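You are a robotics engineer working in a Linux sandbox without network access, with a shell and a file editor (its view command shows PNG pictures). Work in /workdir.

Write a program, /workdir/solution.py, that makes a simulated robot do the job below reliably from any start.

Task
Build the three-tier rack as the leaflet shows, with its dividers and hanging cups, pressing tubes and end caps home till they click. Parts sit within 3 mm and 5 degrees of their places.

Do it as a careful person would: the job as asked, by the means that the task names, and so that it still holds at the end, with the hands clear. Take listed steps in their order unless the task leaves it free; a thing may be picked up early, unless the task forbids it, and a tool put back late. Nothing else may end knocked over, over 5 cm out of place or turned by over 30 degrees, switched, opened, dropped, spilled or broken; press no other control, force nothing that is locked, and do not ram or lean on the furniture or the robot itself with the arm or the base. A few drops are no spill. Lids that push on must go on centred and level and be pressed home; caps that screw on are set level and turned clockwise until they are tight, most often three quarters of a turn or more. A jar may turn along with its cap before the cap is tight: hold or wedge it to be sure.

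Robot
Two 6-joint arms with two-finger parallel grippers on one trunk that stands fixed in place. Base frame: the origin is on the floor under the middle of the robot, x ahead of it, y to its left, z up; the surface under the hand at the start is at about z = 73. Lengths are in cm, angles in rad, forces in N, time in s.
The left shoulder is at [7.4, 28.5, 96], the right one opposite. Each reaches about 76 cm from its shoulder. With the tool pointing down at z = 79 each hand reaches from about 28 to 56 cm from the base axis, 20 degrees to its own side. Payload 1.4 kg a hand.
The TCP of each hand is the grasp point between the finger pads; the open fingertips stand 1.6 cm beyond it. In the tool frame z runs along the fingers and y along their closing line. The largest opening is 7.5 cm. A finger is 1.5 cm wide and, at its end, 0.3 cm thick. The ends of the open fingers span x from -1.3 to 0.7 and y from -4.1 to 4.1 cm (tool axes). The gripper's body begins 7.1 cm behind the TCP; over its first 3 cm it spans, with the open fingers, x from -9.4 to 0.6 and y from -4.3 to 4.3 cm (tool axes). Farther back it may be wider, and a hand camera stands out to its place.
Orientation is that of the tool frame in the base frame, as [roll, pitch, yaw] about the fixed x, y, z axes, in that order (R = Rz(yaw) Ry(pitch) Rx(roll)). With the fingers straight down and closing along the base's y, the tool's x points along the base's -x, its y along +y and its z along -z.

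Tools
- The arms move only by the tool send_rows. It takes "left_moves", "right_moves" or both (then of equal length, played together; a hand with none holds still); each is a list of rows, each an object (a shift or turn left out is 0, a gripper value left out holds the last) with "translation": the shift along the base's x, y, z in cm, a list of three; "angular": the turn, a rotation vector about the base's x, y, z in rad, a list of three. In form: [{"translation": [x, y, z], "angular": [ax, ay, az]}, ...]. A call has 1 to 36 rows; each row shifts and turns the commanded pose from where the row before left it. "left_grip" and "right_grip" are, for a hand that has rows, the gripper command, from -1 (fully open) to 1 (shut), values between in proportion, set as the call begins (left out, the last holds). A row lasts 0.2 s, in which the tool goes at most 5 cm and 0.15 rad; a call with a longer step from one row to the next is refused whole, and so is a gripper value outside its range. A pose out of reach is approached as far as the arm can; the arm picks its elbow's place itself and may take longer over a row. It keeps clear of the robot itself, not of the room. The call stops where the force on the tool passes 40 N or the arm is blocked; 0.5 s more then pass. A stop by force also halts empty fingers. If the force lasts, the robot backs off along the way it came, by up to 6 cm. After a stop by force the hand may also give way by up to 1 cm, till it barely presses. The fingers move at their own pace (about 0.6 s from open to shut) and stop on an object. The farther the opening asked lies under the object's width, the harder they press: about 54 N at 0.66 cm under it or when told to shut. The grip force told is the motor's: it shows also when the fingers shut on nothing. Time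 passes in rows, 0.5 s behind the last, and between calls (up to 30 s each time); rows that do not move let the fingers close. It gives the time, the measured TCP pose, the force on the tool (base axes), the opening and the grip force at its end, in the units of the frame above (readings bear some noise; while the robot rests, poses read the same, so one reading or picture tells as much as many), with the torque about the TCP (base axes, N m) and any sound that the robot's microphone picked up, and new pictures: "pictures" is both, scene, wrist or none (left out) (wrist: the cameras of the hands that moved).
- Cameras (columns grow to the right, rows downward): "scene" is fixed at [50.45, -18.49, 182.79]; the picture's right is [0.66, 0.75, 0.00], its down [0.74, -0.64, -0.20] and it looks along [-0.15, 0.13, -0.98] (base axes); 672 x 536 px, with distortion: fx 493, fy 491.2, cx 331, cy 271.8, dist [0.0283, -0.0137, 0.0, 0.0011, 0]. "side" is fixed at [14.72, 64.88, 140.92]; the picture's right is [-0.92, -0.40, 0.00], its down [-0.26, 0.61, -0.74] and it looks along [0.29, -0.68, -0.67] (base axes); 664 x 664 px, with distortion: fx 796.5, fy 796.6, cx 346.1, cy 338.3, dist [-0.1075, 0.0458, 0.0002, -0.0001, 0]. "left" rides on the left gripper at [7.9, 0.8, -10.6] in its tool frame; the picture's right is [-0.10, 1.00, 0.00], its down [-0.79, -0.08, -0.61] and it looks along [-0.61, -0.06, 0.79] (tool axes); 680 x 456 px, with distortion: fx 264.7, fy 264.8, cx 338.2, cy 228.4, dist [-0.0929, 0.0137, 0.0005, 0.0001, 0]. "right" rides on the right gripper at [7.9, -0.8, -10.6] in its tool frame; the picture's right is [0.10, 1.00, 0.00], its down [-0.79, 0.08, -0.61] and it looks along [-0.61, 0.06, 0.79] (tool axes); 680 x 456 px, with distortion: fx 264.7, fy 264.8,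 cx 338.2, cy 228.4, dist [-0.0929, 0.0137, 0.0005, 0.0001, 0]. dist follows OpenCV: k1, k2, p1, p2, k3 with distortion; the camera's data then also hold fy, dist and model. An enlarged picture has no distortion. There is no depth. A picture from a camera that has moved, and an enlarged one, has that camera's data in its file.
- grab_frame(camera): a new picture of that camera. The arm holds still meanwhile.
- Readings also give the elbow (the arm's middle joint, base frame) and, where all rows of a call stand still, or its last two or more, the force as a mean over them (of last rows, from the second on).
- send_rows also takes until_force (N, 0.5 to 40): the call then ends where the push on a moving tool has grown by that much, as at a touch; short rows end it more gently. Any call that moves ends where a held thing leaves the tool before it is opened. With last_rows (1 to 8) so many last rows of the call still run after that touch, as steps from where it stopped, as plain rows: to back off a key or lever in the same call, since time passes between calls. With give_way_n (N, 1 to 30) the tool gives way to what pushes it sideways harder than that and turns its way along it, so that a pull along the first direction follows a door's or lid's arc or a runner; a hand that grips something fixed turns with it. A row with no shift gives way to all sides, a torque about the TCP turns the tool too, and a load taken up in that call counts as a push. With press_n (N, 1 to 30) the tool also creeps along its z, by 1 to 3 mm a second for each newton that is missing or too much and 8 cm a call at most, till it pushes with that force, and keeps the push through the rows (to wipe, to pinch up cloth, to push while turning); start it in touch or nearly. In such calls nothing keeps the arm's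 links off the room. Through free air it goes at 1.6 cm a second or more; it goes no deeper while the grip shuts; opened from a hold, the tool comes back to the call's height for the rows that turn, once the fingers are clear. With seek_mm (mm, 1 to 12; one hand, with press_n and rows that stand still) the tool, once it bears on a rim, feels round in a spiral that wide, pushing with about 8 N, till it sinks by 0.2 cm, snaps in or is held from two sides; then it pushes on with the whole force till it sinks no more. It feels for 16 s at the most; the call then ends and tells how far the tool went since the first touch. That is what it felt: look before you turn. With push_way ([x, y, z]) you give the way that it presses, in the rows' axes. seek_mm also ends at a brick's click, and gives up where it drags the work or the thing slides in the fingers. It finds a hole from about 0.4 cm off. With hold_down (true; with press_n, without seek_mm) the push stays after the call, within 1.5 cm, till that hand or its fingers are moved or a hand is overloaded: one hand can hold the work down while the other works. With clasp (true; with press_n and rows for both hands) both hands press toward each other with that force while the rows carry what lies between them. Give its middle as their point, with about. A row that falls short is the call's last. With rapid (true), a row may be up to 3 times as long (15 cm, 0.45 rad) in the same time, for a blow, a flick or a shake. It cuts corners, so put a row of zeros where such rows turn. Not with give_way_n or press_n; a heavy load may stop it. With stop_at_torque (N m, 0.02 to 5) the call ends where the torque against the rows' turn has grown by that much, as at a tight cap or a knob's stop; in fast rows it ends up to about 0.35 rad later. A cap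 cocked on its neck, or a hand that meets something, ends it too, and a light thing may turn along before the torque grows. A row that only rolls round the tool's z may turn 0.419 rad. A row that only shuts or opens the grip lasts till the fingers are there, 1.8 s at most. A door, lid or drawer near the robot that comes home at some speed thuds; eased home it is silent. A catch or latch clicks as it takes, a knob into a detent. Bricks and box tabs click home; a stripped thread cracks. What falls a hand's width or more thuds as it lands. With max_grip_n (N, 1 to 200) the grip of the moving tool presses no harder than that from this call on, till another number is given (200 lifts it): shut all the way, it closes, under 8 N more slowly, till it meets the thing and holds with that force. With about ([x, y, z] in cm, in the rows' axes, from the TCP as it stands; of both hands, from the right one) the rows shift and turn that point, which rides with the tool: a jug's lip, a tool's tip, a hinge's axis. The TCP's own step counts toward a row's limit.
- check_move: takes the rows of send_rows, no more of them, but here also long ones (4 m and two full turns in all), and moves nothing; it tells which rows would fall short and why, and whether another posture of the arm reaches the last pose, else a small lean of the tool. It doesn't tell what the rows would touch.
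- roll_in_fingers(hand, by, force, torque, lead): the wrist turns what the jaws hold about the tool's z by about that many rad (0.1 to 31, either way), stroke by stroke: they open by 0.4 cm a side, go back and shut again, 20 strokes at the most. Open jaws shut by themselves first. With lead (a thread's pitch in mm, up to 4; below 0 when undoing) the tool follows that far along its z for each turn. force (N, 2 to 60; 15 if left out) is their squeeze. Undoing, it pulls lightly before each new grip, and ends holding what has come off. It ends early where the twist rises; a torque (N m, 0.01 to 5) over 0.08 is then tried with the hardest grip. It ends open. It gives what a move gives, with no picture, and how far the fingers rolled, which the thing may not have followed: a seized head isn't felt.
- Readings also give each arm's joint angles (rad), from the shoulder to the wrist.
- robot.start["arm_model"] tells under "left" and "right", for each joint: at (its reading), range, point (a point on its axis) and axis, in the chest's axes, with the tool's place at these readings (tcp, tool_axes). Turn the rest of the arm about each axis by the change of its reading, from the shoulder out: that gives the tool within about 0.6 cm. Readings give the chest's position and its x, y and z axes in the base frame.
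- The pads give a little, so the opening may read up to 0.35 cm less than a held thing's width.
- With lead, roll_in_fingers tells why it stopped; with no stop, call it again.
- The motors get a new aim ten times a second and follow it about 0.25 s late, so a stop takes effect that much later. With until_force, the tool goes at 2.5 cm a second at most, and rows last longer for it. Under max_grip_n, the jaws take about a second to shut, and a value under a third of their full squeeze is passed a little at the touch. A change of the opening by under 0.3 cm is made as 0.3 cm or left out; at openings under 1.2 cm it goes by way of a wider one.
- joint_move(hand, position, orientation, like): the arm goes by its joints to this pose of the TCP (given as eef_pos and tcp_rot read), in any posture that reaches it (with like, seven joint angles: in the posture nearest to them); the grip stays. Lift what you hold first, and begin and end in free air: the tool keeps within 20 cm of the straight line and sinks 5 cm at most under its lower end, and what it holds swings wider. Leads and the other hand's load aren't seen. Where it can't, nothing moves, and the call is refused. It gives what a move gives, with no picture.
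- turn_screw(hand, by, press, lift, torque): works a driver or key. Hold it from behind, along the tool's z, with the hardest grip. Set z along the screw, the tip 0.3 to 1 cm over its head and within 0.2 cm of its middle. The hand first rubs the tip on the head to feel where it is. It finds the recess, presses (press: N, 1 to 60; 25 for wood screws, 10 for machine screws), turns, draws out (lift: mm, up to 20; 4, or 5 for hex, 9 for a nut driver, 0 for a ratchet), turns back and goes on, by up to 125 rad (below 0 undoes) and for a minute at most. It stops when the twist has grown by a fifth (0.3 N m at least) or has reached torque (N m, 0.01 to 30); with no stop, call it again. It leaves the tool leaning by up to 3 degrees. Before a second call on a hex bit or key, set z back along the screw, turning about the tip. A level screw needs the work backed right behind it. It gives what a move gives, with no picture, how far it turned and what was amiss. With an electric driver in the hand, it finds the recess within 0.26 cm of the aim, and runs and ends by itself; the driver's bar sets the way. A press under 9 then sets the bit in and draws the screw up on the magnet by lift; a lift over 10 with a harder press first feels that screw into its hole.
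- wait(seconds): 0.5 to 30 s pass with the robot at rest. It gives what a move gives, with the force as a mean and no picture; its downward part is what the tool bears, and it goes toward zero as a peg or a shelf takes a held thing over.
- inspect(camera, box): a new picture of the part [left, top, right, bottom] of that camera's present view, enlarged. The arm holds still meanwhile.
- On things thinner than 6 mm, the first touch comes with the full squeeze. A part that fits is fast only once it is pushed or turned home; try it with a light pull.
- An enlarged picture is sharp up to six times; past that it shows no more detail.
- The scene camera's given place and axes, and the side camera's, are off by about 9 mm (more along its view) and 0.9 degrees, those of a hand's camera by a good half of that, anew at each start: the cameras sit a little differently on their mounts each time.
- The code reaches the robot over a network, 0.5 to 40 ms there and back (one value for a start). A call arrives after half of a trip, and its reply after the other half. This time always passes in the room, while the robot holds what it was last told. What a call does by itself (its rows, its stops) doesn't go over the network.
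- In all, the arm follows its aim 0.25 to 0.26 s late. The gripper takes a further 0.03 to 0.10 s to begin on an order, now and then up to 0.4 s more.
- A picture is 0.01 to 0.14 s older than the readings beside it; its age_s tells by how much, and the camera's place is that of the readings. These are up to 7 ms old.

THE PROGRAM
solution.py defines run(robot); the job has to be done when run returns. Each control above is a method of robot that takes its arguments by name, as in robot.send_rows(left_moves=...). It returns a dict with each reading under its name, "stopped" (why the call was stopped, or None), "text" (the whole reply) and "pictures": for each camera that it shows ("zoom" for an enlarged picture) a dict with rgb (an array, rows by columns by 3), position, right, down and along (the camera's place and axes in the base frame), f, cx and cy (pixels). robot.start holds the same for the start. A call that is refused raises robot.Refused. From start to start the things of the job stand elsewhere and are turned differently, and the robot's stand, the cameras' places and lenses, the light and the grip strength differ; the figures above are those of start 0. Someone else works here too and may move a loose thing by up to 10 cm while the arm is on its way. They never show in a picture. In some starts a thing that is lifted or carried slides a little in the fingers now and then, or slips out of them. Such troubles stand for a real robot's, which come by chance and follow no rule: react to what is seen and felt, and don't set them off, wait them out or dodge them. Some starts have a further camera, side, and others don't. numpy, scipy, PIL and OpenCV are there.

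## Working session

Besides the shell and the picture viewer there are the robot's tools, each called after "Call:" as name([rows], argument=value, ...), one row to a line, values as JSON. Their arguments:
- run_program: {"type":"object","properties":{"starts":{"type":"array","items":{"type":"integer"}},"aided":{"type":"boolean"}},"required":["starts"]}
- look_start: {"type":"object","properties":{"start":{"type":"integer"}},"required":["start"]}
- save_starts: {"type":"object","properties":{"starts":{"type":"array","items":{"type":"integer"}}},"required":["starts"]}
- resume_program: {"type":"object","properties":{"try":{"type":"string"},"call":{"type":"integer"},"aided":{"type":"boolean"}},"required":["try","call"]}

Start 0 reads:
time_s: 0.0
left_eef_pos: [27.25, 2.16, 96.03]
left_tcp_rot: [-3.14, 0.003, 3.14]
left_wrist_force: [1.8, 0.3, -0.1]
left_torque: [-0.01, 0.03, -0.02]
left_width: 7.52
left_gripper_force: 0.0
left_joint angles: [0.827, 0.412, 0.0, 1.405, 1.323, 1.573, 0.826]
left_elbow: [14.5, 20.81, 120.19]
right_eef_pos: [32.81, -21.88, 95.98]
right_tcp_rot: [3.138, -0.002, -3.142]
right_wrist_force: [-0.6, -0.2, -0.5]
right_torque: [0.01, 0.0, -0.01]
right_width: 7.52
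right_gripper_force: 0.0
right_joint angles: [0.251, 0.194, 0.0, 1.693, 1.257, 1.566, 0.251]
right_elbow: [12.9, -28.2, 121.87]
chest position: [-0.01, -0.01, 96.0]
chest axes: [[1.0, 0.0, 0.0], [0.0, 1.0, 0.0], [0.0, 0.0, 1.0]]
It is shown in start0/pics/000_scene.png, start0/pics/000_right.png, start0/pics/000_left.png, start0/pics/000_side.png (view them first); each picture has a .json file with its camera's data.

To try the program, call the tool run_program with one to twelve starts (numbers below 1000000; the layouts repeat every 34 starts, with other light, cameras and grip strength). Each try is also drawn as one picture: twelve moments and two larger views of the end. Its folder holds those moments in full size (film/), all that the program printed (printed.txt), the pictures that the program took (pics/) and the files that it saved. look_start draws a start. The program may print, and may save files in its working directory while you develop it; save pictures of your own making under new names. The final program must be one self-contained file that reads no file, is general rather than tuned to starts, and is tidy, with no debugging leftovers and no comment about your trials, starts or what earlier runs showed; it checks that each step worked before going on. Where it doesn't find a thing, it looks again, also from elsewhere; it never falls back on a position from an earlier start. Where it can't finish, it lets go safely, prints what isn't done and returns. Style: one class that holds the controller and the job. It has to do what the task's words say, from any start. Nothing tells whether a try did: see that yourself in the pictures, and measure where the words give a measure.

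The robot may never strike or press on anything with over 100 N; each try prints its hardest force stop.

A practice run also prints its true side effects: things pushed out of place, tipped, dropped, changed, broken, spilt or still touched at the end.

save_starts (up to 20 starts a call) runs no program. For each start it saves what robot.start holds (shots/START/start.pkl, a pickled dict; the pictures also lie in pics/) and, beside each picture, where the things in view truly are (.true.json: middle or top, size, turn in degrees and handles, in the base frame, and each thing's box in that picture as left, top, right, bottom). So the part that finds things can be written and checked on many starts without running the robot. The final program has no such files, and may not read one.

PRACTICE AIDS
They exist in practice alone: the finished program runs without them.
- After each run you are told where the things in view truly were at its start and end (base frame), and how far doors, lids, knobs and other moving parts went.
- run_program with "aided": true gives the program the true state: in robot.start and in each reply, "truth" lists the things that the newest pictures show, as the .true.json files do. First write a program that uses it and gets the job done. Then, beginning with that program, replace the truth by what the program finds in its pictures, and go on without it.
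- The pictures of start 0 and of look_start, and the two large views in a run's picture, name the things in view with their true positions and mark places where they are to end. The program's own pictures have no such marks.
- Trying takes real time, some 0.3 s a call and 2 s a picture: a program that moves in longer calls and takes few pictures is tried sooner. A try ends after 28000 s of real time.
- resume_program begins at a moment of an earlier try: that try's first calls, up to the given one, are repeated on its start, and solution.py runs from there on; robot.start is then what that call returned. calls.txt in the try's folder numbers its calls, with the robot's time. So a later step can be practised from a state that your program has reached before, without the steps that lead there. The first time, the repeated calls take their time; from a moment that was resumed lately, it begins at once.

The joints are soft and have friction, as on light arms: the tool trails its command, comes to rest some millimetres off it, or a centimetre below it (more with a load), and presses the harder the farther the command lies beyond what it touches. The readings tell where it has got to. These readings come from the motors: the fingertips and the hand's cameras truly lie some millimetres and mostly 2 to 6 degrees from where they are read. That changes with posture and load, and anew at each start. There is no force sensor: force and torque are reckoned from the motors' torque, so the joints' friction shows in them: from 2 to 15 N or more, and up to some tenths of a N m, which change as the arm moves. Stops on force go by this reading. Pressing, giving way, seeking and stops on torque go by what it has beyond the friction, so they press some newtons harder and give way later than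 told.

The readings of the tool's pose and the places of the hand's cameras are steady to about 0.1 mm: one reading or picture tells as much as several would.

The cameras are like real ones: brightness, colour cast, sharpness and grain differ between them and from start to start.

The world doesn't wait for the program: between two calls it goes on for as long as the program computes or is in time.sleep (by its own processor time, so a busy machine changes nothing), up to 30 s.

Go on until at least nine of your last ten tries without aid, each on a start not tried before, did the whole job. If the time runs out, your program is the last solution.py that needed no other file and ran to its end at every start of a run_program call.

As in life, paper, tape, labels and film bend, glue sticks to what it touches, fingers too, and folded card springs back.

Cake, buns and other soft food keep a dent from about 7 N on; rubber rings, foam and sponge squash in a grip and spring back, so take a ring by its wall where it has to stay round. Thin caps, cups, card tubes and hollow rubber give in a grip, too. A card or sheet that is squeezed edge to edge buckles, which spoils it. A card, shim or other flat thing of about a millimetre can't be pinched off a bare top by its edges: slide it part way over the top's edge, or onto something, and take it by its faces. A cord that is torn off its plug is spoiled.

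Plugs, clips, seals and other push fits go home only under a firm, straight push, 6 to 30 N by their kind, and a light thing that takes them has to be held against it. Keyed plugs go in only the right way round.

```bash
cd /workdir; ls -laR . | head -50; cat start0/pics/*.json; nproc; free -g; python3 -c "import numpy, scipy, cv2, PIL; print(numpy.__version__, scipy.__version__, cv2.__version__, PIL.__version__)"
```

```text
.:
total 16
drwxr-xr-x  4 agent agent 4096 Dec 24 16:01 .
drwxr-xr-x 22 root  root  4096 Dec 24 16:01 ..
drwxr-xr-x  2 agent agent 4096 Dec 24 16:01 pics
drwxr-xr-x  3 agent agent 4096 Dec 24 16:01 start0

./pics:
total 8
drwxr-xr-x 2 agent agent 4096 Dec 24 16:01 .
drwxr-xr-x 4 agent agent 4096 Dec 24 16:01 ..

./start0:
total 12
drwxr-xr-x 3 agent agent 4096 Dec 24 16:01 .
drwxr-xr-x 4 agent agent 4096 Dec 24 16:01 ..
drwxr-xr-x 2 agent agent 4096 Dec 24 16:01 pics

./start0/pics:
total 2164
drwxr-xr-x 2 agent agent   4096 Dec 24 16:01 .
drwxr-xr-x 3 agent agent   4096 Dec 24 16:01 ..
-rw-r--r-- 1 agent agent    272 Jan  1  1970 000_left.json
-rw-r--r-- 1 agent agent 513204 Jan  1  1970 000_left.png
-rw-r--r-- 1 agent agent    274 Jan  1  1970 000_right.json
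-rw-r--r-- 1 agent agent 456969 Jan  1  1970 000_right.png
-rw-r--r-- 1 agent agent    270 Jan  1  1970 000_scene.json
-rw-r--r-- 1 agent agent 540513 Jan  1  1970 000_scene.png
-rw-r--r-- 1 agent agent    272 Jan  1  1970 000_side.json
-rw-r--r-- 1 agent agent 672027 Jan  1  1970 000_side.png
{"position": [19.22, 2.95, 106.56], "right": [0.1001, 0.995, -0.0016], "down": [0.7845, -0.078, 0.6153], "along": [0.612, -0.0629, -0.7883], "f": 264.7, "cx": 338.2, "cy": 228.4, "fy": 264.8, "dist": [-0.0929, 0.0137, 0.0005, 0.0001, 0], "model": "radial", "age_s": 0.069}{"position": [24.86, -22.65, 106.65], "right": [-0.0969, 0.9953, 0.0037], "down": [0.7885, 0.0745, 0.6106], "along": [0.6074, 0.0621, -0.792], "f": 264.7, "cx": 338.2, "cy": 228.4, "fy": 264.8, "dist": [-0.0929, 0.0137, 0.0005, 0.0001, 0], "model": "radial", "age_s": 0.089}{"position": [50.45, -18.49, 182.79], "right": [0.6565, 0.7544, 0.0], "down": [0.739, -0.6431, -0.2007], "along": [-0.1514, 0.1317, -0.9797], "f": 493.0, "cx": 331.0, "cy": 271.8, "fy": 491.2, "dist": [0.0283, -0.0137, 0.0, 0.0011, 0], "model": "radial", "age_s": 0.075}{"position": [14.72, 64.88, 140.92], "right": [-0.918, -0.3965, 0.0], "down": [-0.2649, 0.6134, -0.744], "along": [0.295, -0.683, -0.6682], "f": 796.5, "cx": 346.1, "cy": 338.3, "fy": 796.6, "dist": [-0.1075, 0.0458, 0.0002, -0.0001, 0], "model": "radial", "age_s": 0.092}2
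               total        used        free      shared  buff/cache   available
Mem:               3           0           3           0           0           3
Swap:              0           0           0
2.3.5 1.16.1 4.12.0 12.3.0
```

View /workdir/start0/pics/000_scene.png

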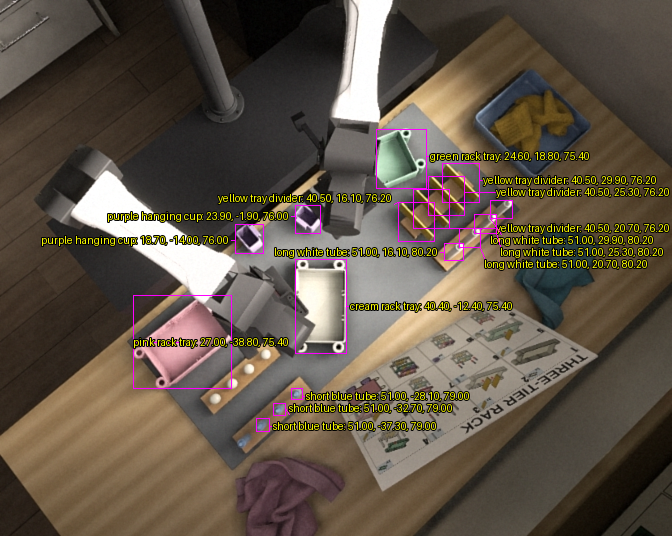

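View /workdir/start0/pics/000_side.png

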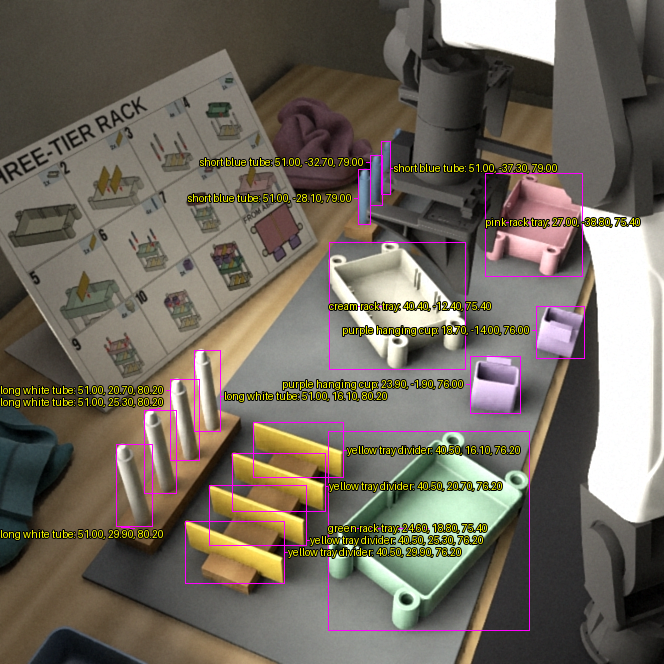

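View /workdir/start0/pics/000_left.png

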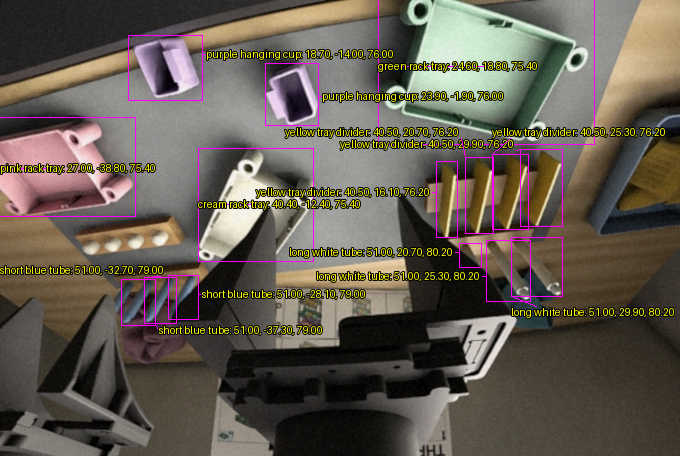

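View /workdir/start0/pics/000_right.png

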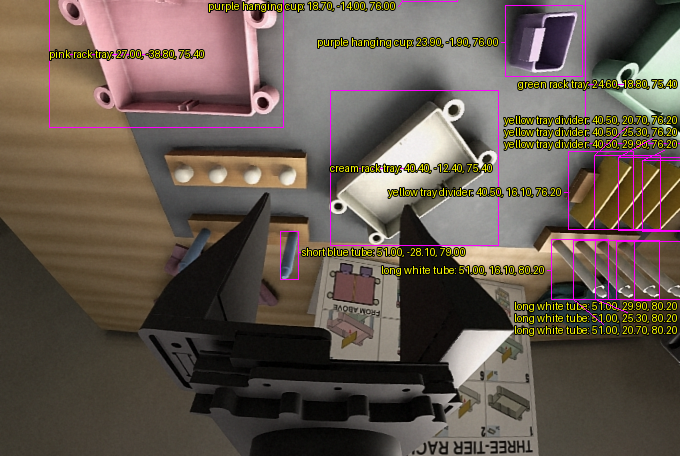

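Call:
save_starts(starts=[0,1,2,3,4,5,6,7,8,9,10,11,12,13,14,15,16])

```text
shots/0: start.pkl, pics/000_scene.true.json, pics/000_right.true.json, pics/000_left.true.json, pics/000_side.true.json
shots/1: start.pkl, pics/000_scene.true.json, pics/000_right.true.json, pics/000_left.true.json, pics/000_side.true.json
shots/2: start.pkl, pics/000_scene.true.json, pics/000_right.true.json, pics/000_left.true.json, pics/000_side.true.json
shots/3: start.pkl, pics/000_scene.true.json, pics/000_right.true.json, pics/000_left.true.json, pics/000_side.true.json
shots/4: start.pkl, pics/000_scene.true.json, pics/000_right.true.json, pics/000_left.true.json, pics/000_side.true.json
shots/5: start.pkl, pics/000_scene.true.json, pics/000_right.true.json, pics/000_left.true.json, pics/000_side.true.json
shots/6: start.pkl, pics/000_scene.true.json, pics/000_right.true.json, pics/000_left.true.json, pics/000_side.true.json
shots/7: start.pkl, pics/000_scene.true.json, pics/000_right.true.json, pics/000_left.true.json, pics/000_side.true.json
shots/8: start.pkl, pics/000_scene.true.json, pics/000_right.true.json, pics/000_left.true.json, pics/000_side.true.json
shots/9: start.pkl, pics/000_scene.true.json, pics/000_right.true.json, pics/000_left.true.json, pics/000_side.true.json
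shots/10: start.pkl, pics/000_scene.true.json, pics/000_right.true.json, pics/000_left.true.json, pics/000_side.true.json
shots/11: start.pkl, pics/000_scene.true.json, pics/000_right.true.json, pics/000_left.true.json, pics/000_side.true.json
shots/12: start.pkl, pics/000_scene.true.json, pics/000_right.true.json, pics/000_left.true.json, pics/000_side.true.json
shots/13: start.pkl, pics/000_scene.true.json, pics/000_right.true.json, pics/000_left.true.json, pics/000_side.true.json
shots/14: start.pkl, pics/000_scene.true.json, pics/000_right.true.json, pics/000_left.true.json, pics/000_side.true.json
shots/15: start.pkl, pics/000_scene.true.json, pics/000_right.true.json, pics/000_left.true.json, pics/000_side.true.json
shots/16: start.pkl, pics/000_scene.true.json, pics/000_right.true.json, pics/000_left.true.json, pics/000_side.true.json
```

```bash
cd /workdir; ls -R shots | head -60; ls pics | head; which gcc g++ cc clang; python3 --version; pip list 2>/dev/null
```

```text
shots:
0
1
10
11
12
13
14
15
16
2
3
4
5
6
7
8
9

shots/0:
pics
start.pkl

shots/0/pics:
000_left.json
000_left.png
000_left.true.json
000_right.json
000_right.png
000_right.true.json
000_scene.json
000_scene.png
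000_scene.true.json
000_side.json
000_side.png
000_side.true.json

shots/1:
pics
start.pkl

shots/1/pics:
000_left.json
000_left.png
000_left.true.json
000_right.json
000_right.png
000_right.true.json
000_scene.json
000_scene.png
000_scene.true.json
000_side.json
000_side.png
000_side.true.json

shots/10:
pics
start.pkl

shots/10/pics:
Python 3.13.15which: no gcc in (/usr/local/sbin:/usr/local/bin:/usr/sbin:/usr/bin:/sbin:/bin)
which: no g++ in (/usr/local/sbin:/usr/local/bin:/usr/sbin:/usr/bin:/sbin:/bin)
which: no cc in (/usr/local/sbin:/usr/local/bin:/usr/sbin:/usr/bin:/sbin:/bin)
which: no clang in (/usr/local/sbin:/usr/local/bin:/usr/sbin:/usr/bin:/sbin:/bin)
```

Call:
save_starts(starts=[17,18,19,20,21,22,23,24,25,26,27,28,29,30,31,32,33])

```text
shots/17: start.pkl, pics/000_scene.true.json, pics/000_right.true.json, pics/000_left.true.json, pics/000_side.true.json
shots/18: start.pkl, pics/000_scene.true.json, pics/000_right.true.json, pics/000_left.true.json, pics/000_side.true.json
shots/19: start.pkl, pics/000_scene.true.json, pics/000_right.true.json, pics/000_left.true.json, pics/000_side.true.json
shots/20: start.pkl, pics/000_scene.true.json, pics/000_right.true.json, pics/000_left.true.json, pics/000_side.true.json
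shots/21: start.pkl, pics/000_scene.true.json, pics/000_right.true.json, pics/000_left.true.json, pics/000_side.true.json
shots/22: start.pkl, pics/000_scene.true.json, pics/000_right.true.json, pics/000_left.true.json, pics/000_side.true.json
shots/23: start.pkl, pics/000_scene.true.json, pics/000_right.true.json, pics/000_left.true.json, pics/000_side.true.json
shots/24: start.pkl, pics/000_scene.true.json, pics/000_right.true.json, pics/000_left.true.json, pics/000_side.true.json
shots/25: start.pkl, pics/000_scene.true.json, pics/000_right.true.json, pics/000_left.true.json, pics/000_side.true.json
shots/26: start.pkl, pics/000_scene.true.json, pics/000_right.true.json, pics/000_left.true.json, pics/000_side.true.json
shots/27: start.pkl, pics/000_scene.true.json, pics/000_right.true.json, pics/000_left.true.json, pics/000_side.true.json
shots/28: start.pkl, pics/000_scene.true.json, pics/000_right.true.json, pics/000_left.true.json, pics/000_side.true.json
shots/29: start.pkl, pics/000_scene.true.json, pics/000_right.true.json, pics/000_left.true.json, pics/000_side.true.json
shots/30: start.pkl, pics/000_scene.true.json, pics/000_right.true.json, pics/000_left.true.json, pics/000_side.true.json
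shots/31: start.pkl, pics/000_scene.true.json, pics/000_right.true.json, pics/000_left.true.json, pics/000_side.true.json
shots/32: start.pkl, pics/000_scene.true.json, pics/000_right.true.json, pics/000_left.true.json, pics/000_side.true.json
shots/33: start.pkl, pics/000_scene.true.json, pics/000_right.true.json, pics/000_left.true.json, pics/000_side.true.json
```

```bash
cd /workdir; cat shots/0/pics/000_scene.true.json; echo; python3 -c "
import pickle, numpy as np
s=pickle.load(open('shots/0/start.pkl','rb'))
for k,v in s.items():
    if k=='pictures':
        for c,p in v.items(): print(c,{a:(b.shape if hasattr(b,'shape') and a=='rgb' else b) for a,b in p.items()})
    else: print(k,':',v)
"
```

```text
{"time_s": 0.0, "things": [{"name": "cream rack tray", "centre": [40.4, -12.4, 75.4], "size": [20.3, 11.0, 3.6], "yaw": -42.0, "tilt": 0, "foot_top_z": [73.6, 77.2], "box": [295, 259, 346, 353]}, {"name": "green rack tray", "centre": [24.6, 18.8, 75.4], "size": [20.3, 11.0, 3.6], "yaw": 71.0, "tilt": 0, "foot_top_z": [73.6, 77.2], "box": [376, 129, 426, 188]}, {"name": "pink rack tray", "centre": [27.0, -38.8, 75.4], "size": [20.3, 11.0, 3.6], "yaw": 88.0, "tilt": 0, "foot_top_z": [73.6, 77.2], "box": [133, 295, 231, 388]}, {"name": "yellow tray divider", "centre": [40.5, 29.9, 76.2], "size": [0.4, 10.3, 4.0], "yaw": -90.0, "tilt": 0, "foot_top_z": [74.2, 78.2], "box": [442, 163, 479, 202]}, {"name": "yellow tray divider", "centre": [40.5, 25.3, 76.2], "size": [0.4, 10.3, 4.0], "yaw": -90.0, "tilt": 0, "foot_top_z": [74.2, 78.2], "box": [428, 176, 464, 215]}, {"name": "yellow tray divider", "centre": [40.5, 20.7, 76.2], "size": [0.4, 10.3, 4.0], "yaw": -90.0, "tilt": 0, "foot_top_z": [74.2, 78.2], "box": [413, 189, 449, 228]}, {"name": "yellow tray divider", "centre":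 [40.5, 16.1, 76.2], "size": [0.4, 10.3, 4.0], "yaw": -90.0, "tilt": 0, "foot_top_z": [74.2, 78.2], "box": [398, 202, 434, 241]}, {"name": "purple hanging cup", "centre": [23.9, -1.9, 76.0], "size": [5.0, 4.1, 4.9], "yaw": -170.0, "tilt": 0, "foot_top_z": [73.6, 78.5], "box": [295, 205, 320, 233]}, {"name": "purple hanging cup", "centre": [18.7, -14.0, 76.0], "size": [5.0, 4.1, 4.9], "yaw": -1.0, "tilt": 0, "foot_top_z": [73.6, 78.5], "box": [235, 224, 263, 253]}, {"name": "long white tube", "centre": [51.0, 29.9, 80.2], "size": [1.6, 1.6, 12.7], "yaw": -90.0, "tilt": 0, "foot_top_z": [73.9, 86.6], "box": [490, 200, 512, 218]}, {"name": "long white tube", "centre": [51.0, 25.3, 80.2], "size": [1.6, 1.6, 12.7], "yaw": -90.0, "tilt": 0, "foot_top_z": [73.9, 86.6], "box": [474, 214, 496, 233]}, {"name": "long white tube", "centre": [51.0, 20.7, 80.2], "size": [1.6, 1.6, 12.7], "yaw": -90.0, "tilt": 0, "foot_top_z": [73.9, 86.6], "box": [459, 228, 480, 247]}, {"name": "long white tube", "centre": [51.0, 16.1, 80.2], "size": [1.6, 1.6, 12.7], "yaw": -90.0, "tilt": 0, "foot_top_z": [73.9, 86.6], "box": [444, 243, 463, 260]}, {"name": "short blue tube", "centre": [51.0, -28.1, 79.0], "size": [1.6, 1.6, 10.2], "yaw": -90.0, "tilt": 0, "foot_top_z": [73.9, 84.1], "box": [291, 388, 302, 399]}, {"name": "short blue tube", "centre": [51.0, -32.7, 79.0], "size": [1.6, 1.6, 10.2], "yaw": -90.0, "tilt": 0, "foot_top_z": [73.9, 84.1], "box": [273, 403, 285, 415]}, {"name": "short blue tube", "centre": [51.0, -37.3, 79.0], "size": [1.6, 1.6, 10.2], "yaw": -90.0, "tilt": 0, "foot_top_z": [73.9, 84.1], "box": [256, 418, 269, 431]}]}
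stopped : None
text : time_s: 0.0
left_eef_pos: [27.25, 2.16, 96.03]
left_tcp_rot: [-3.14, 0.003, 3.14]
left_wrist_force: [1.8, 0.3, -0.1]
left_torque: [-0.01, 0.03, -0.02]
left_width: 7.52
left_gripper_force: 0.0
left_joint angles: [0.827, 0.412, 0.0, 1.405, 1.323, 1.573, 0.826]
left_elbow: [14.5, 20.81, 120.19]
right_eef_pos: [32.81, -21.88, 95.98]
right_tcp_rot: [3.138, -0.002, -3.142]
right_wrist_force: [-0.6, -0.2, -0.5]
right_torque: [0.01, 0.0, -0.01]
right_width: 7.52
right_gripper_force: 0.0
right_joint angles: [0.251, 0.194, 0.0, 1.693, 1.257, 1.566, 0.251]
right_elbow: [12.9, -28.2, 121.87]
chest position: [-0.01, -0.01, 96.0]
chest axes: [[1.0, 0.0, 0.0], [0.0, 1.0, 0.0], [0.0, 0.0, 1.0]]
time_s : 0.0
left_eef_pos : [27.25, 2.16, 96.03]
left_tcp_rot : [-3.14, 0.003, 3.14]
left_wrist_force : [1.8, 0.3, -0.1]
left_torque : [-0.01, 0.03, -0.02]
left_width : 7.52
left_gripper_force : 0.0
left_joint angles : [0.827, 0.412, 0.0, 1.405, 1.323, 1.573, 0.826]
left_elbow : [14.5, 20.81, 120.19]
right_eef_pos : [32.81, -21.88, 95.98]
right_tcp_rot : [3.138, -0.002, -3.142]
right_wrist_force : [-0.6, -0.2, -0.5]
right_torque : [0.01, 0.0, -0.01]
right_width : 7.52
right_gripper_force : 0.0
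right_joint angles : [0.251, 0.194, 0.0, 1.693, 1.257, 1.566, 0.251]
right_elbow : [12.9, -28.2, 121.87]
chest position : [-0.01, -0.01, 96.0]
chest axes : [[1.0, 0.0, 0.0], [0.0, 1.0, 0.0], [0.0, 0.0, 1.0]]
scene {'position': array([ 50.45, -18.49, 182.79]), 'right': array([0.6565, 0.7544, 0.    ]), 'down': array([ 0.739 , -0.6431, -0.2007]), 'along': array([-0.1514,  0.1317, -0.9797]), 'f': 493.0, 'cx': 331.0, 'cy': 271.8, 'fy': 491.2, 'dist': array([ 0.0283, -0.0137,  0.    ,  0.0011,  0.    ]), 'model': 'radial', 'age_s': 0.075, 'rgb': (536, 672, 3)}
right {'position': array([ 24.86, -22.65, 106.65]), 'right': array([-0.0969,  0.9953,  0.0037]), 'down': array([0.7885, 0.0745, 0.6106]), 'along': array([ 0.6074,  0.0621, -0.792 ]), 'f': 264.7, 'cx': 338.2, 'cy': 228.4, 'fy': 264.8, 'dist': array([-0.0929,  0.0137,  0.0005,  0.0001,  0.    ]), 'model': 'radial', 'age_s': 0.089, 'rgb': (456, 680, 3)}
left {'position': array([ 19.22,   2.95, 106.56]), 'right': array([ 0.1001,  0.995 , -0.0016]), 'down': array([ 0.7845, -0.078 ,  0.6153]), 'along': array([ 0.612 , -0.0629, -0.7883]), 'f': 264.7, 'cx': 338.2, 'cy': 228.4, 'fy': 264.8, 'dist': array([-0.0929,  0.0137,  0.0005,  0.0001,  0.    ]), 'model': 'radial', 'age_s': 0.069, 'rgb': (456, 680, 3)}
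side {'position': array([ 14.72,  64.88, 140.92]), 'right': array([-0.918 , -0.3965,  0.    ]), 'down': array([-0.2649,  0.6134, -0.744 ]), 'along': array([ 0.295 , -0.683 , -0.6682]), 'f': 796.5, 'cx': 346.1, 'cy': 338.3, 'fy': 796.6, 'dist': array([-1.075e-01,  4.580e-02,  2.000e-04, -1.000e-04,  0.000e+00]), 'model': 'radial', 'age_s': 0.092, 'rgb': (664, 664, 3)}
arm_model : {'left': {'at': [0.82764, 0.41137, 0.0, 1.40447, 1.32226, 1.57289, 0.82572], 'range': [[-2.58309, 3.01942], [-1.53589, 2.05949], [0.0, 0.0], [0.03491, 3.05433], [-1.53589, 1.53589], [0.03491, 3.10669], [-2.05949, 2.05949]], 'point': [[6.0, 30.0, -4.09], [7.35, 28.53, 0.0], [7.35, 28.53, 0.0], [14.49, 20.75, 24.2], [31.56, 2.18, 24.07], [34.25, -0.74, 16.69], [31.6, 2.16, 13.14]], 'axis': [[0.0, 0.0, -1.0], [0.7363, 0.6767, 0.0], [0.0, 0.0, 0.0], [0.7363, 0.6767, 0.0], [0.7363, 0.6767, 0.0], [0.6767, -0.7363, 0.0035], [-0.0039, 0.0011, 1.0]], 'slides': [False, False, False, False, False, False, False], 'tcp': [27.25, 2.15, 0.03], 'tool_axes': [[-1.0, 0.0017, -0.0039], [0.0018, 1.0, -0.0011], [0.0039, -0.0011, -1.0]]}, 'right': {'at': [0.25168, 0.19443, 0.0, 1.6921, 1.25594, 1.56626, 0.2515], 'range': [[-2.58309, 3.01942], [-1.53589, 2.05949], [0.0, 0.0], [0.03491, 3.05433], [-1.53589, 1.53589], [0.03491, 3.10669], [-2.05949, 2.05949]], 'point': [[6.0, -30.0, -4.09], [7.94, -29.5, 0.0], [7.94, -29.5, 0.0], [12.88, -28.23, 25.9], [37.24, -21.96, 24.0], [41.06, -20.98, 16.59], [37.22, -21.95, 13.07]], 'axis': [[0.0, 0.0, 1.0], [-0.2491, 0.9685, 0.0], [0.0, 0.0, 0.0], [-0.2491, 0.9685, 0.0], [-0.2491, 0.9685, 0.0], [-0.9685, -0.2491, 0.0009], [-0.002, 0.0042, -1.0]], 'slides': [False, False, False, False, False, False, False], 'tcp': [32.8, -21.9, -0.02], 'tool_axes': [[-1.0, -0.0002, 0.002], [-0.0002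, 1.0, 0.0042], [-0.002, 0.0042, -1.0]]}}
```

```bash
cd /workdir; mkdir -p dev; cat > dev/summ.py <<'E'
import json,glob,pickle,numpy as np
for s in range(34):
    th={}
    for f in glob.glob(f'shots/{s}/pics/*.true.json'):
        for t in json.load(open(f))['things']:
            th[(t['name'],tuple(t['centre']))]=t
    st=pickle.load(open(f'shots/{s}/start.pkl','rb'))
    print('== start',s,list(st['pictures']), st['left_eef_pos'], st['right_eef_pos'], st['chest position'], 'scene',st['pictures']['scene']['position'],st['pictures']['scene']['f'], 'side', st['pictures']['side']['position'] if 'side' in st['pictures'] else None)
    by={}
    for (n,c),t in sorted(th.items()):
        by.setdefault(n,[]).append((c,t['yaw'],t['size']))
    for n,l in by.items():
        print('   ',n,l[0][2],[ (c,y) for c,y,_ in l])
E
python3 dev/summ.py | head -150
```

```text
== start 0 ['scene', 'right', 'left', 'side'] [27.25, 2.16, 96.03] [32.81, -21.88, 95.98] [-0.01, -0.01, 96.0] scene [ 50.45 -18.49 182.79] 493.0 side [ 14.72  64.88 140.92]
    cream rack tray [20.3, 11.0, 3.6] [((40.4, -12.4, 75.4), -42.0)]
    green rack tray [20.3, 11.0, 3.6] [((24.6, 18.8, 75.4), 71.0)]
    long white tube [1.6, 1.6, 12.7] [((51.0, 16.1, 80.2), -90.0), ((51.0, 20.7, 80.2), -90.0), ((51.0, 25.3, 80.2), -90.0), ((51.0, 29.9, 80.2), -90.0)]
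    pink rack tray [20.3, 11.0, 3.6] [((27.0, -38.8, 75.4), 88.0)]
    purple hanging cup [5.0, 4.1, 4.9] [((18.7, -14.0, 76.0), -1.0), ((23.9, -1.9, 76.0), -170.0)]
    short blue tube [1.6, 1.6, 10.2] [((51.0, -37.3, 79.0), -90.0), ((51.0, -32.7, 79.0), -90.0), ((51.0, -28.1, 79.0), -90.0)]
    yellow tray divider [0.4, 10.3, 4.0] [((40.5, 16.1, 76.2), -90.0), ((40.5, 20.7, 76.2), -90.0), ((40.5, 25.3, 76.2), -90.0), ((40.5, 29.9, 76.2), -90.0)]
== start 1 ['scene', 'right', 'left', 'side'] [30.94, 12.34, 96.01] [25.48, -9.89, 100.48] [-0.0, 0.01, 95.99] scene [ 63.59  -8.82 174.65] 585.2 side [ -15.11 -130.41  174.16]
    cream rack tray [20.3, 11.0, 3.6] [((46.5, 3.0, 75.4), 78.0)]
    green rack tray [20.3, 11.0, 3.6] [((26.5, 28.0, 75.4), -90.0)]
    long white tube [1.6, 1.6, 12.7] [((51.0, 21.1, 80.2), -90.0), ((51.0, 25.7, 80.2), -90.0), ((51.0, 30.3, 80.2), -90.0), ((51.0, 34.9, 80.2), -90.0)]
    pink rack tray [20.3, 11.0, 3.6] [((27.8, -25.1, 75.4), -66.0)]
    purple hanging cup [5.0, 4.1, 4.9] [((26.3, 11.5, 76.0), -85.0), ((29.8, -0.3, 76.0), 84.0)]
    short blue tube [1.6, 1.6, 10.2] [((51.0, -32.3, 79.0), -90.0), ((51.0, -27.7, 79.0), -90.0), ((51.0, -23.1, 79.0), -90.0)]
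    yellow tray divider [0.4, 10.3, 4.0] [((40.5, 21.1, 76.2), -90.0), ((40.5, 25.7, 76.2), -90.0), ((40.5, 30.3, 76.2), -90.0), ((40.5, 34.9, 76.2), -90.0)]
== start 2 ['scene', 'right', 'left', 'side'] [30.07, 39.44, 95.94] [32.65, -33.73, 96.01] [-0.0, -0.0, 95.99] scene [ 24.75   8.85 180.95] 484.9 side [ 68.86 -71.14 156.63]
    cream rack tray [20.3, 11.0, 3.6] [((54.3, -17.0, 75.4), 75.0)]
    green rack tray [20.3, 11.0, 3.6] [((41.5, 18.0, 75.4), -90.0)]
    long white tube [1.6, 1.6, 12.7] [((66.0, 11.1, 80.2), -90.0), ((66.0, 15.7, 80.2), -90.0), ((66.0, 20.3, 80.2), -90.0), ((66.0, 24.9, 80.2), -90.0)]
    pink rack tray [20.3, 11.0, 3.6] [((41.5, -40.0, 75.4), -90.0)]
    purple hanging cup [5.0, 4.1, 4.9] [((35.7, -24.7, 76.0), 119.0), ((36.8, -14.0, 76.0), -76.0)]
    short blue tube [1.6, 1.6, 10.2] [((66.0, -42.3, 79.0), -90.0), ((66.0, -37.7, 79.0), -90.0), ((66.0, -33.1, 79.0), -90.0)]
    yellow tray divider [0.4, 10.3, 4.0] [((55.5, 11.1, 76.2), -90.0), ((55.5, 15.7, 76.2), -90.0), ((55.5, 20.3, 76.2), -90.0), ((55.5, 24.9, 76.2), -90.0)]
== start 3 ['scene', 'right', 'left', 'side'] [24.41, 48.27, 102.73] [27.73, -44.3, 95.89] [-0.01, 0.01, 95.99] scene [ 24.46  12.01 185.71] 499.5 side [  80.21 -145.96  173.25]
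    cream rack tray [20.3, 11.0, 3.6] [((46.3, 12.9, 75.4), 123.0)]
    green rack tray [20.3, 11.0, 3.6] [((36.5, 37.3, 75.4), -89.0)]
    long white tube [1.6, 1.6, 12.7] [((60.9, 44.5, 80.2), -89.0), ((61.0, 35.3, 80.2), -89.0), ((61.0, 39.9, 80.2), -89.0), ((61.1, 30.7, 80.2), -89.0)]
    pink rack tray [20.3, 11.0, 3.6] [((37.1, -20.7, 75.4), -89.0)]
    purple hanging cup [5.0, 4.1, 4.9] [((31.0, 17.8, 76.0), 77.0), ((33.2, -5.9, 76.0), 93.0)]
    short blue tube [1.6, 1.6, 10.2] [((61.5, -13.5, 79.0), -89.0), ((61.6, -22.7, 79.0), -89.0), ((61.6, -18.1, 79.0), -89.0)]
    yellow tray divider [0.4, 10.3, 4.0] [((50.5, 35.2, 76.2), -89.0), ((50.5, 39.8, 76.2), -89.0), ((50.5, 44.4, 76.2), -89.0), ((50.6, 30.6, 76.2), -89.0)]
== start 4 ['scene', 'right', 'left', 'side'] [28.69, 42.63, 100.76] [36.55, -21.65, 95.9] [-0.02, -0.01, 95.99] scene [ 45.53 -11.21 218.26] 718.3 side [-12.56 -84.26 228.34]
    cream rack tray [20.3, 11.0, 3.6] [((42.9, 1.6, 75.4), -157.0)]
    green rack tray [20.3, 11.0, 3.6] [((26.5, 23.0, 75.4), -90.0)]
    long white tube [1.6, 1.6, 12.7] [((51.0, 16.1, 80.2), -90.0), ((51.0, 20.7, 80.2), -90.0), ((51.0, 25.3, 80.2), -90.0), ((51.0, 29.9, 80.2), -90.0)]
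    pink rack tray [20.3, 11.0, 3.6] [((28.0, -36.6, 75.4), 77.0)]
    purple hanging cup [5.0, 4.1, 4.9] [((23.6, 3.5, 76.0), 170.0), ((50.9, -16.0, 76.0), -21.0)]
    short blue tube [1.6, 1.6, 10.2] [((51.0, -37.3, 79.0), -90.0), ((51.0, -32.7, 79.0), -90.0), ((51.0, -28.1, 79.0), -90.0)]
    yellow tray divider [0.4, 10.3, 4.0] [((40.5, 16.1, 76.2), -90.0), ((40.5, 20.7, 76.2), -90.0), ((40.5, 25.3, 76.2), -90.0), ((40.5, 29.9, 76.2), -90.0)]
== start 5 ['scene', 'right', 'left', 'side'] [27.28, 45.23, 95.83] [25.21, -47.56, 100.89] [-0.01, -0.02, 96.01] scene [ 13.16   2.75 181.79] 488.4 side [ 43.42 -75.82 152.58]
    cream rack tray [20.3, 11.0, 3.6] [((49.5, 2.6, 75.4), 101.0)]
    green rack tray [20.3, 11.0, 3.6] [((32.9, 31.7, 75.4), 90.0)]
    long white tube [1.6, 1.6, 12.7] [((61.0, 21.1, 80.2), -90.0), ((61.0, 25.7, 80.2), -90.0), ((61.0, 30.3, 80.2), -90.0), ((61.0, 34.9, 80.2), -90.0)]
    pink rack tray [20.3, 11.0, 3.6] [((36.5, -30.0, 75.4), -90.0)]
    purple hanging cup [5.0, 4.1, 4.9] [((28.5, -4.2, 76.0), 82.0), ((36.2, 14.6, 76.0), 64.0)]
    short blue tube [1.6, 1.6, 10.2] [((61.0, -32.3, 79.0), -90.0), ((61.0, -27.7, 79.0), -90.0), ((61.0, -23.1, 79.0), -90.0)]
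    yellow tray divider [0.4, 10.3, 4.0] [((50.5, 21.1, 76.2), -90.0), ((50.5, 25.7, 76.2), -90.0), ((50.5, 30.3, 76.2), -90.0), ((50.5, 34.9, 76.2), -90.0)]
== start 6 ['scene', 'right', 'left', 'side'] [27.5, 44.33, 100.24] [30.15, -14.4, 98.55] [0.0, -0.01, 95.99] scene [ 25.71  -7.35 215.75] 718.3 side [-17.13 -53.96 188.46]
    cream rack tray [20.3, 11.0, 3.6] [((43.6, 4.1, 75.4), 20.0)]
    green rack tray [20.3, 11.0, 3.6] [((26.5, 28.0, 75.4), -90.0)]
    long white tube [1.6, 1.6, 12.7] [((51.0, 21.1, 80.2), -90.0), ((51.0, 25.7, 80.2), -90.0), ((51.0, 30.3, 80.2), -90.0), ((51.0, 34.9, 80.2), -90.0)]
    pink rack tray [20.3, 11.0, 3.6] [((26.5, -30.0, 75.4), -90.0)]
    purple hanging cup [5.0, 4.1, 4.9] [((24.3, 2.6, 76.0), -143.0), ((30.5, -13.0, 76.0), -71.0)]
    short blue tube [1.6, 1.6, 10.2] [((51.0, -32.3, 79.0), -90.0), ((51.0, -27.7, 79.0), -90.0), ((51.0, -23.1, 79.0), -90.0)]
    yellow tray divider [0.4, 10.3, 4.0] [((40.5, 21.1, 76.2), -90.0), ((40.5, 25.7, 76.2), -90.0), ((40.5, 30.3, 76.2), -90.0), ((40.5, 34.9, 76.2), -90.0)]
== start 7 ['scene', 'right', 'left', 'side'] [27.57, 44.18, 101.2] [24.56, -48.18, 99.42] [-0.0, 0.0, 95.99] scene [  7.77   1.47 179.45] 527.5 side [ 68.4  -70.6  152.53]
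    cream rack tray [20.3, 11.0, 3.6] [((50.8, 0.0, 75.4), -98.0)]
    green rack tray [20.3, 11.0, 3.6] [((32.0, 28.4, 75.4), -90.0)]
    long white tube [1.6, 1.6, 12.7] [((56.4, 21.3, 80.2), -90.0), ((56.5, 25.9, 80.2), -90.0), ((56.5, 30.5, 80.2), -90.0), ((56.5, 35.1, 80.2), -90.0)]
    pink rack tray [20.3, 11.0, 3.6] [((31.7, -36.8, 75.4), -78.0)]
    purple hanging cup [5.0, 4.1, 4.9] [((25.9, 4.1, 76.0), -170.0), ((28.3, -11.1, 76.0), 112.0)]
    short blue tube [1.6, 1.6, 10.2] [((56.1, -32.1, 79.0), -90.0), ((56.1, -27.5, 79.0), -90.0), ((56.1, -22.9, 79.0), -90.0)]
    yellow tray divider [0.4, 10.3, 4.0] [((45.9, 21.4, 76.2), -90.0), ((46.0, 26.0, 76.2), -90.0), ((46.0, 30.6, 76.2), -90.0), ((46.0, 35.2, 76.2), -90.0)]
== start 8 ['scene', 'right', 'left', 'side'] [34.96, 18.3, 95.89] [26.17, -45.98, 100.93] [-0.0, -0.0, 96.0] scene [  3.39  27.45 215.29] 671.1 side [ 62.47 -93.27 182.18]
    cream rack tray [20.3, 11.0, 3.6] [((44.9, 4.9, 75.4), -90.0)]
    green rack tray [20.3, 11.0, 3.6] [((30.1, 36.4, 75.4), 76.0)]
    long white tube [1.6, 1.6, 12.7] [((55.9, 27.0, 80.2), -90.0), ((55.9, 31.6, 80.2), -90.0), ((55.9, 36.2, 80.2), -90.0), ((55.9, 40.8, 80.2), -90.0)]
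    pink rack tray [20.3, 11.0, 3.6] [((30.3, -29.3, 75.4), 85.0)]
    purple hanging cup [5.0, 4.1, 4.9] [((25.3, -2.3, 76.0), -15.0), ((31.9, 13.8, 76.0), 75.0)]
    short blue tube [1.6, 1.6, 10.2] [((55.9, -26.4, 79.0), -90.0), ((55.9, -21.8, 79.0), -90.0), ((55.9, -17.2, 79.0), -90.0)]
    yellow tray divider [0.4, 10.3, 4.0] [((45.4, 27.0, 76.2), -90.0), ((45.4, 31.6, 76.2), -90.0), ((45.4, 36.2, 76.2), -90.0), ((45.4, 40.8, 76.2), -90.0)]
== start 9 ['scene', 'right', 'left', 'side'] [27.71, 43.84, 100.73] [30.04, -14.57, 101.56] [-0.01, -0.03, 96.01] scene [ 23.68 -10.84 179.54] 488.0 side [ 51.41  52.96 166.14]
    cream rack tray [20.3, 11.0, 3.6] [((51.1, -5.7, 75.4), 60.0)]
    green rack tray [20.3, 11.0, 3.6] [((31.7, 27.3, 75.4), -90.0)]
    long white tube [1.6, 1.6, 12.7] [((56.2, 20.4, 80.2), -90.0), ((56.2, 25.0, 80.2), -90.0), ((56.2, 29.6, 80.2), -90.0), ((56.2, 34.2, 80.2), -90.0)]
    pink rack tray [20.3, 11.0, 3.6] [((31.7, -30.7, 75.4), -90.0)]
    purple hanging cup [5.0, 4.1, 4.9] [((35.9, -1.2, 76.0), 25.0), ((44.4, 13.2, 76.0), 161.0)]
    short blue tube [1.6, 1.6, 10.2] [((56.2, -33.0, 79.0), -90.0), ((56.2, -28.4, 79.0), -90.0), ((56.2, -23.8, 79.0), -90.0)]
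    yellow tray divider [0.4, 10.3, 4.0] [((45.7, 20.4, 76.2), -90.0), ((45.7, 25.0, 76.2), -90.0), ((45.7, 29.6, 76.2), -90.0), ((45.7, 34.2, 76.2), -90.0)]
== start 10 ['scene', 'right', 'left', 'side'] [36.28, 21.87, 95.89] [28.17, -43.22, 95.73] [0.0, 0.01, 96.0] scene [  6.5   21.91 214.87] 718.3 side [ 19.79 -46.5  169.26]
    cream rack tray [20.3, 11.0, 3.6] [((51.9, 12.2, 75.4), 97.0)]
    green rack tray [20.3, 11.0, 3.6] [((32.4, 37.5, 75.4), -90.0)]
    long white tube [1.6, 1.6, 12.7] [((56.8, 30.4, 80.2), -90.0), ((56.9, 35.0, 80.2), -90.0), ((56.9, 39.6, 80.2), -90.0), ((56.9, 44.2, 80.2), -90.0)]
    pink rack tray [20.3, 11.0, 3.6] [((31.3, -26.4, 75.4), 80.0)]
    purple hanging cup [5.0, 4.1, 4.9] [((29.3, 10.0, 76.0), 123.0), ((30.1, 19.3, 76.0), 159.0)]
    short blue tube [1.6, 1.6, 10.2] [((56.4, -23.0, 79.0), -90.0), ((56.5, -18.4, 79.0), -90.0), ((56.5, -13.8, 79.0), -90.0)]
    yellow tray divider [0.4, 10.3, 4.0] [((46.3, 30.5, 76.2), -90.0), ((46.4, 35.1, 76.2), -90.0), ((46.4, 39.7, 76.2), -90.0), ((46.4, 44.3, 76.2), -90.0)]
== start 11 ['scene', 'right', 'left', 'side'] [25.79, 8.96, 101.88] [23.85, -48.79, 98.11] [0.02, -0.0, 96.01] scene [ 16.33  14.9  180.79] 612.0 side [ 52.99 -75.77 151.9 ]
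    cream rack tray [20.3, 11.0, 3.6] [((46.3, -1.5, 75.4), 78.0)]
    green rack tray [20.3, 11.0, 3.6] [((26.5, 28.0, 75.4), -90.0)]
    long white tube [1.6, 1.6, 12.7] [((51.0, 21.1, 80.2), -90.0), ((51.0, 25.7, 80.2), -90.0), ((51.0, 30.3, 80.2), -90.0), ((51.0, 34.9, 80.2), -90.0)]
    pink rack tray [20.3, 11.0, 3.6] [((26.8, -33.6, 75.4), -87.0)]
    purple hanging cup [5.0, 4.1, 4.9] [((33.9, -8.7, 76.0), -109.0), ((45.2, -17.2, 76.0), 3.0)]
    short blue tube [1.6, 1.6, 10.2] [((51.0, -32.3, 79.0), -90.0), ((51.0, -27.7, 79.0), -90.0), ((51.0, -23.1, 79.0), -90.0)]
    yellow tray divider [0.4, 10.3, 4.0] [((40.5, 21.1, 76.2), -90.0), ((40.5, 25.7, 76.2), -90.0), ((40.5, 30.3, 76.2), -90.0), ((40.5, 34.9, 76.2), -90.0)]
== start 12 ['scene', 'right', 'left', 'side'] [31.42, 11.29, 98.73] [29.5, -15.6, 101.9] [0.01, 0.0, 96.0] scene [ 69.38 -22.66 210.36] 718.3 side [  9.1   69.84 137.88]
    cream rack tray [20.3, 11.0, 3.6] [((43.5, 2.6, 75.4), 141.0)]
    green rack tray [20.3, 11.0, 3.6] [((26.5, 28.0, 75.4), -90.0)]
    long white tube [1.6, 1.6, 12.7] [((51.0, 21.1, 80.2), -90.0), ((51.0, 25.7, 80.2), -90.0), ((51.0, 30.3, 80.2), -90.0), ((51.0, 34.9, 80.2), -90.0)]
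    pink rack tray [20.3, 11.0, 3.6] [((26.3, -25.6, 75.4), 79.0)]
    purple hanging cup [5.0, 4.1, 4.9] [((23.3, 10.9, 76.0), 109.0), ((27.0, -1.9, 76.0), 75.0)]
    short blue tube [1.6, 1.6, 10.2] [((51.0, -32.3, 79.0), -90.0), ((51.0, -27.7, 79.0), -90.0), ((51.0, -23.1, 79.0), -90.0)]
    yellow tray divider [0.4, 10.3, 4.0] [((40.5, 21.1, 76.2), -90.0), ((40.5, 25.7, 76.2), -90.0), ((40.5, 30.3, 76.2), -90.0), ((40.5, 34.9, 76.2), -90.0)]
== start 13 ['scene', 'right', 'left', 'side'] [32.37, 7.79, 95.95] [30.61, -25.01, 95.99] [-0.01, -0.01, 95.99] scene [ 51.16  -6.8  218.26] 718.3 side [ 36.88  66.42 144.48]
    cream rack tray [20.3, 11.0, 3.6] [((36.5, -5.2, 75.4), -4.0)]
    green rack tray [20.3, 11.0, 3.6] [((31.8, 23.9, 75.4), -91.0)]
    long white tube [1.6, 1.6, 12.7] [((56.3, 16.8, 80.2), -91.0), ((56.3, 21.4, 80.2), -91.0), ((56.4, 26.0, 80.2), -91.0), ((56.4, 30.6, 80.2), -91.0)]
    pink rack tray [20.3, 11.0, 3.6] [((29.8, -39.7, 75.4), 108.0)]
    purple hanging cup [5.0, 4.1, 4.9] [((32.1, -15.5, 76.0), 1.0), ((42.8, 9.5, 76.0), 144.0)]
    short blue tube [1.6, 1.6, 10.2] [((55.7, -36.6, 79.0), -91.0), ((55.7, -32.0, 79.0), -91.0), ((55.8, -27.4, 79.0), -91.0)]
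    yellow tray divider [0.4, 10.3, 4.0] [((45.8, 16.9, 76.2), -91.0), ((45.8, 21.5, 76.2), -91.0), ((45.9, 26.1, 76.2), -91.0), ((45.9, 30.7, 76.2), -91.0)]
== start 14 ['scene', 'right', 'left', 'side'] [29.96, 39.91, 95.82] [35.39, -24.74, 98.56] [0.01, 0.01, 96.01] scene [ 57.23 -21.58 181.26] 522.7 side [ 25.75  46.18 165.65]
    cream rack tray [20.3, 11.0, 3.6] [((54.3, -15.4, 75.4), 81.0)]
    green rack tray [20.3, 11.0, 3.6] [((32.0, 22.9, 75.4), 98.0)]
    long white tube [1.6, 1.6, 12.7] [((57.6, 16.3, 80.2), -90.0), ((57.6, 20.9, 80.2), -90.0), ((57.6, 25.5, 80.2), -90.0), ((57.7, 11.7, 80.2), -90.0)]
    pink rack tray [20.3, 11.0, 3.6] [((33.4, -39.5, 75.4), -90.0)]
    purple hanging cup [5.0, 4.1, 4.9] [((37.5, -4.8, 76.0), -151.0), ((40.2, -15.9, 76.0), 50.0)]
    short blue tube [1.6, 1.6, 10.2] [((57.9, -41.7, 79.0), -90.0), ((57.9, -37.1, 79.0), -90.0), ((57.9, -32.5, 79.0), -90.0)]
    yellow tray divider [0.4, 10.3, 4.0] [((47.1, 16.3, 76.2), -90.0), ((47.1, 20.9, 76.2), -90.0), ((47.1, 25.5, 76.2), -90.0), ((47.2, 11.7, 76.2), -90.0)]
== start 15 ['scene', 'right', 'left', 'side'] [28.99, 41.86, 95.79] [32.28, -22.55, 101.41] [-0.0, 0.01, 96.01] scene [ 57.59 -23.1  213.56] 718.3 side [  9.75  48.99 161.3 ]
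    cream rack tray [20.3, 11.0, 3.6] [((40.0, -6.0, 75.4), -90.0)]
    green rack tray [20.3, 11.0, 3.6] [((26.5, 23.0, 75.4), -90.0)]
    long white tube [1.6, 1.6, 12.7] [((51.0, 16.1, 80.2), -90.0), ((51.0, 20.7, 80.2), -90.0), ((51.0, 25.3, 80.2), -90.0), ((51.0, 29.9, 80.2), -90.0)]
    pink rack tray [20.3, 11.0, 3.6] [((26.5, -35.0, 75.4), -90.0)]
    purple hanging cup [5.0, 4.1, 4.9] [((29.8, -6.6, 76.0), 134.0), ((49.5, 6.5, 76.0), -106.0)]
    short blue tube [1.6, 1.6, 10.2] [((51.0, -37.3, 79.0), -90.0), ((51.0, -32.7, 79.0), -90.0), ((51.0, -28.1, 79.0), -90.0)]
    yellow tray divider [0.4, 10.3, 4.0] [((40.5, 16.1, 76.2), -90.0), ((40.5, 20.7, 76.2), -90.0), ((40.5, 25.3, 76.2), -90.0), ((40.5, 29.9, 76.2), -90.0)]
== start 16 ['scene', 'right', 'left', 'side'] [26.57, 46.04, 99.01] [25.66, -46.49, 100.05] [-0.04, 0.01, 96.01] scene [ 19.27  -4.45 184.26] 500.8 side [ 71.19 -80.46 141.1 ]
    cream rack tray [20.3, 11.0, 3.6] [((54.0, 10.1, 75.4), 176.0)]
    green rack tray [20.3, 11.0, 3.6] [((37.6, 29.0, 75.4), -90.0)]
    long white tube [1.6, 1.6, 12.7] [((62.1, 31.5, 80.2), -90.0), ((62.1, 36.1, 80.2), -90.0), ((62.2, 22.3, 80.2), -90.0), ((62.2, 26.9, 80.2), -90.0)]
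    pink rack tray [20.3, 11.0, 3.6] [((38.1, -29.0, 75.4), -90.0)]
    purple hanging cup [5.0, 4.1, 4.9] [((37.2, 8.5, 76.0), 56.0), ((38.3, -9.6, 76.0), 5.0)]
    short blue tube [1.6, 1.6, 10.2] [((62.5, -21.9, 79.0), -90.0), ((62.6, -31.1, 79.0), -90.0), ((62.6, -26.5, 79.0), -90.0)]
    yellow tray divider [0.4, 10.3, 4.0] [((51.6, 31.4, 76.2), -90.0), ((51.6, 36.0, 76.2), -90.0), ((51.7, 22.2, 76.2), -90.0), ((51.7, 26.8, 76.2), -90.0)]
== start 17 ['scene', 'right', 'left', 'side'] [30.64, 37.85, 95.71] [33.2, -33.63, 95.94] [-0.03, 0.0, 96.0] scene [ 62.79   5.32 181.11] 543.4 side [  4.11   4.7  214.63]
    cream rack tray [20.3, 11.0, 3.6] [((40.7, -13.5, 75.4), -176.0)]
    green rack tray [20.3, 11.0, 3.6] [((24.1, 22.6, 75.4), 101.0)]
    long white tube [1.6, 1.6, 12.7] [((51.0, 11.1, 80.2), -90.0), ((51.0, 15.7, 80.2), -90.0), ((51.0, 20.3, 80.2), -90.0), ((51.0, 24.9, 80.2), -90.0)]
    pink rack tray [20.3, 11.0, 3.6] [((28.9, -40.7, 75.4), -92.0)]
    purple hanging cup [5.0, 4.1, 4.9] [((19.2, -15.8, 76.0), -6.0), ((25.6, -25.0, 76.0), 135.0)]
    short blue tube [1.6, 1.6, 10.2] [((51.0, -42.3, 79.0), -90.0), ((51.0, -37.7, 79.0), -90.0), ((51.0, -33.1, 79.0), -90.0)]
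    yellow tray divider [0.4, 10.3, 4.0] [((40.5, 11.1, 76.2), -90.0), ((40.5, 15.7, 76.2), -90.0), ((40.5, 20.3, 76.2), -90.0), ((40.5, 24.9, 76.2), -90.0)]
== start 18 ['scene', 'right', 'left', 'side'] [27.63, 44.26, 101.44] [24.51, -48.24, 102.46] [0.01, -0.01, 96.02] scene [ 16.31   5.01 183.6 ] 508.1 side [  66.38 -113.05  157.94]
    cream rack tray [20.3, 11.0, 3.6] [((52.7, -1.1, 75.4), 109.0)]
    green rack tray [20.3, 11.0, 3.6] [((30.5, 25.6, 75.4), -105.0)]
    long white tube [1.6, 1.6, 12.7] [((57.2, 21.6, 80.2), -91.0), ((57.3, 26.2, 80.2), -91.0), ((57.4, 30.8, 80.2), -91.0), ((57.5, 35.4, 80.2), -91.0)]
    pink rack tray [20.3, 11.0, 3.6] [((32.8, -27.3, 75.4), 102.0)]
    purple hanging cup [5.0, 4.1, 4.9] [((27.3, 6.9, 76.0), -151.0), ((28.9, -10.9, 76.0), 78.0)]
```

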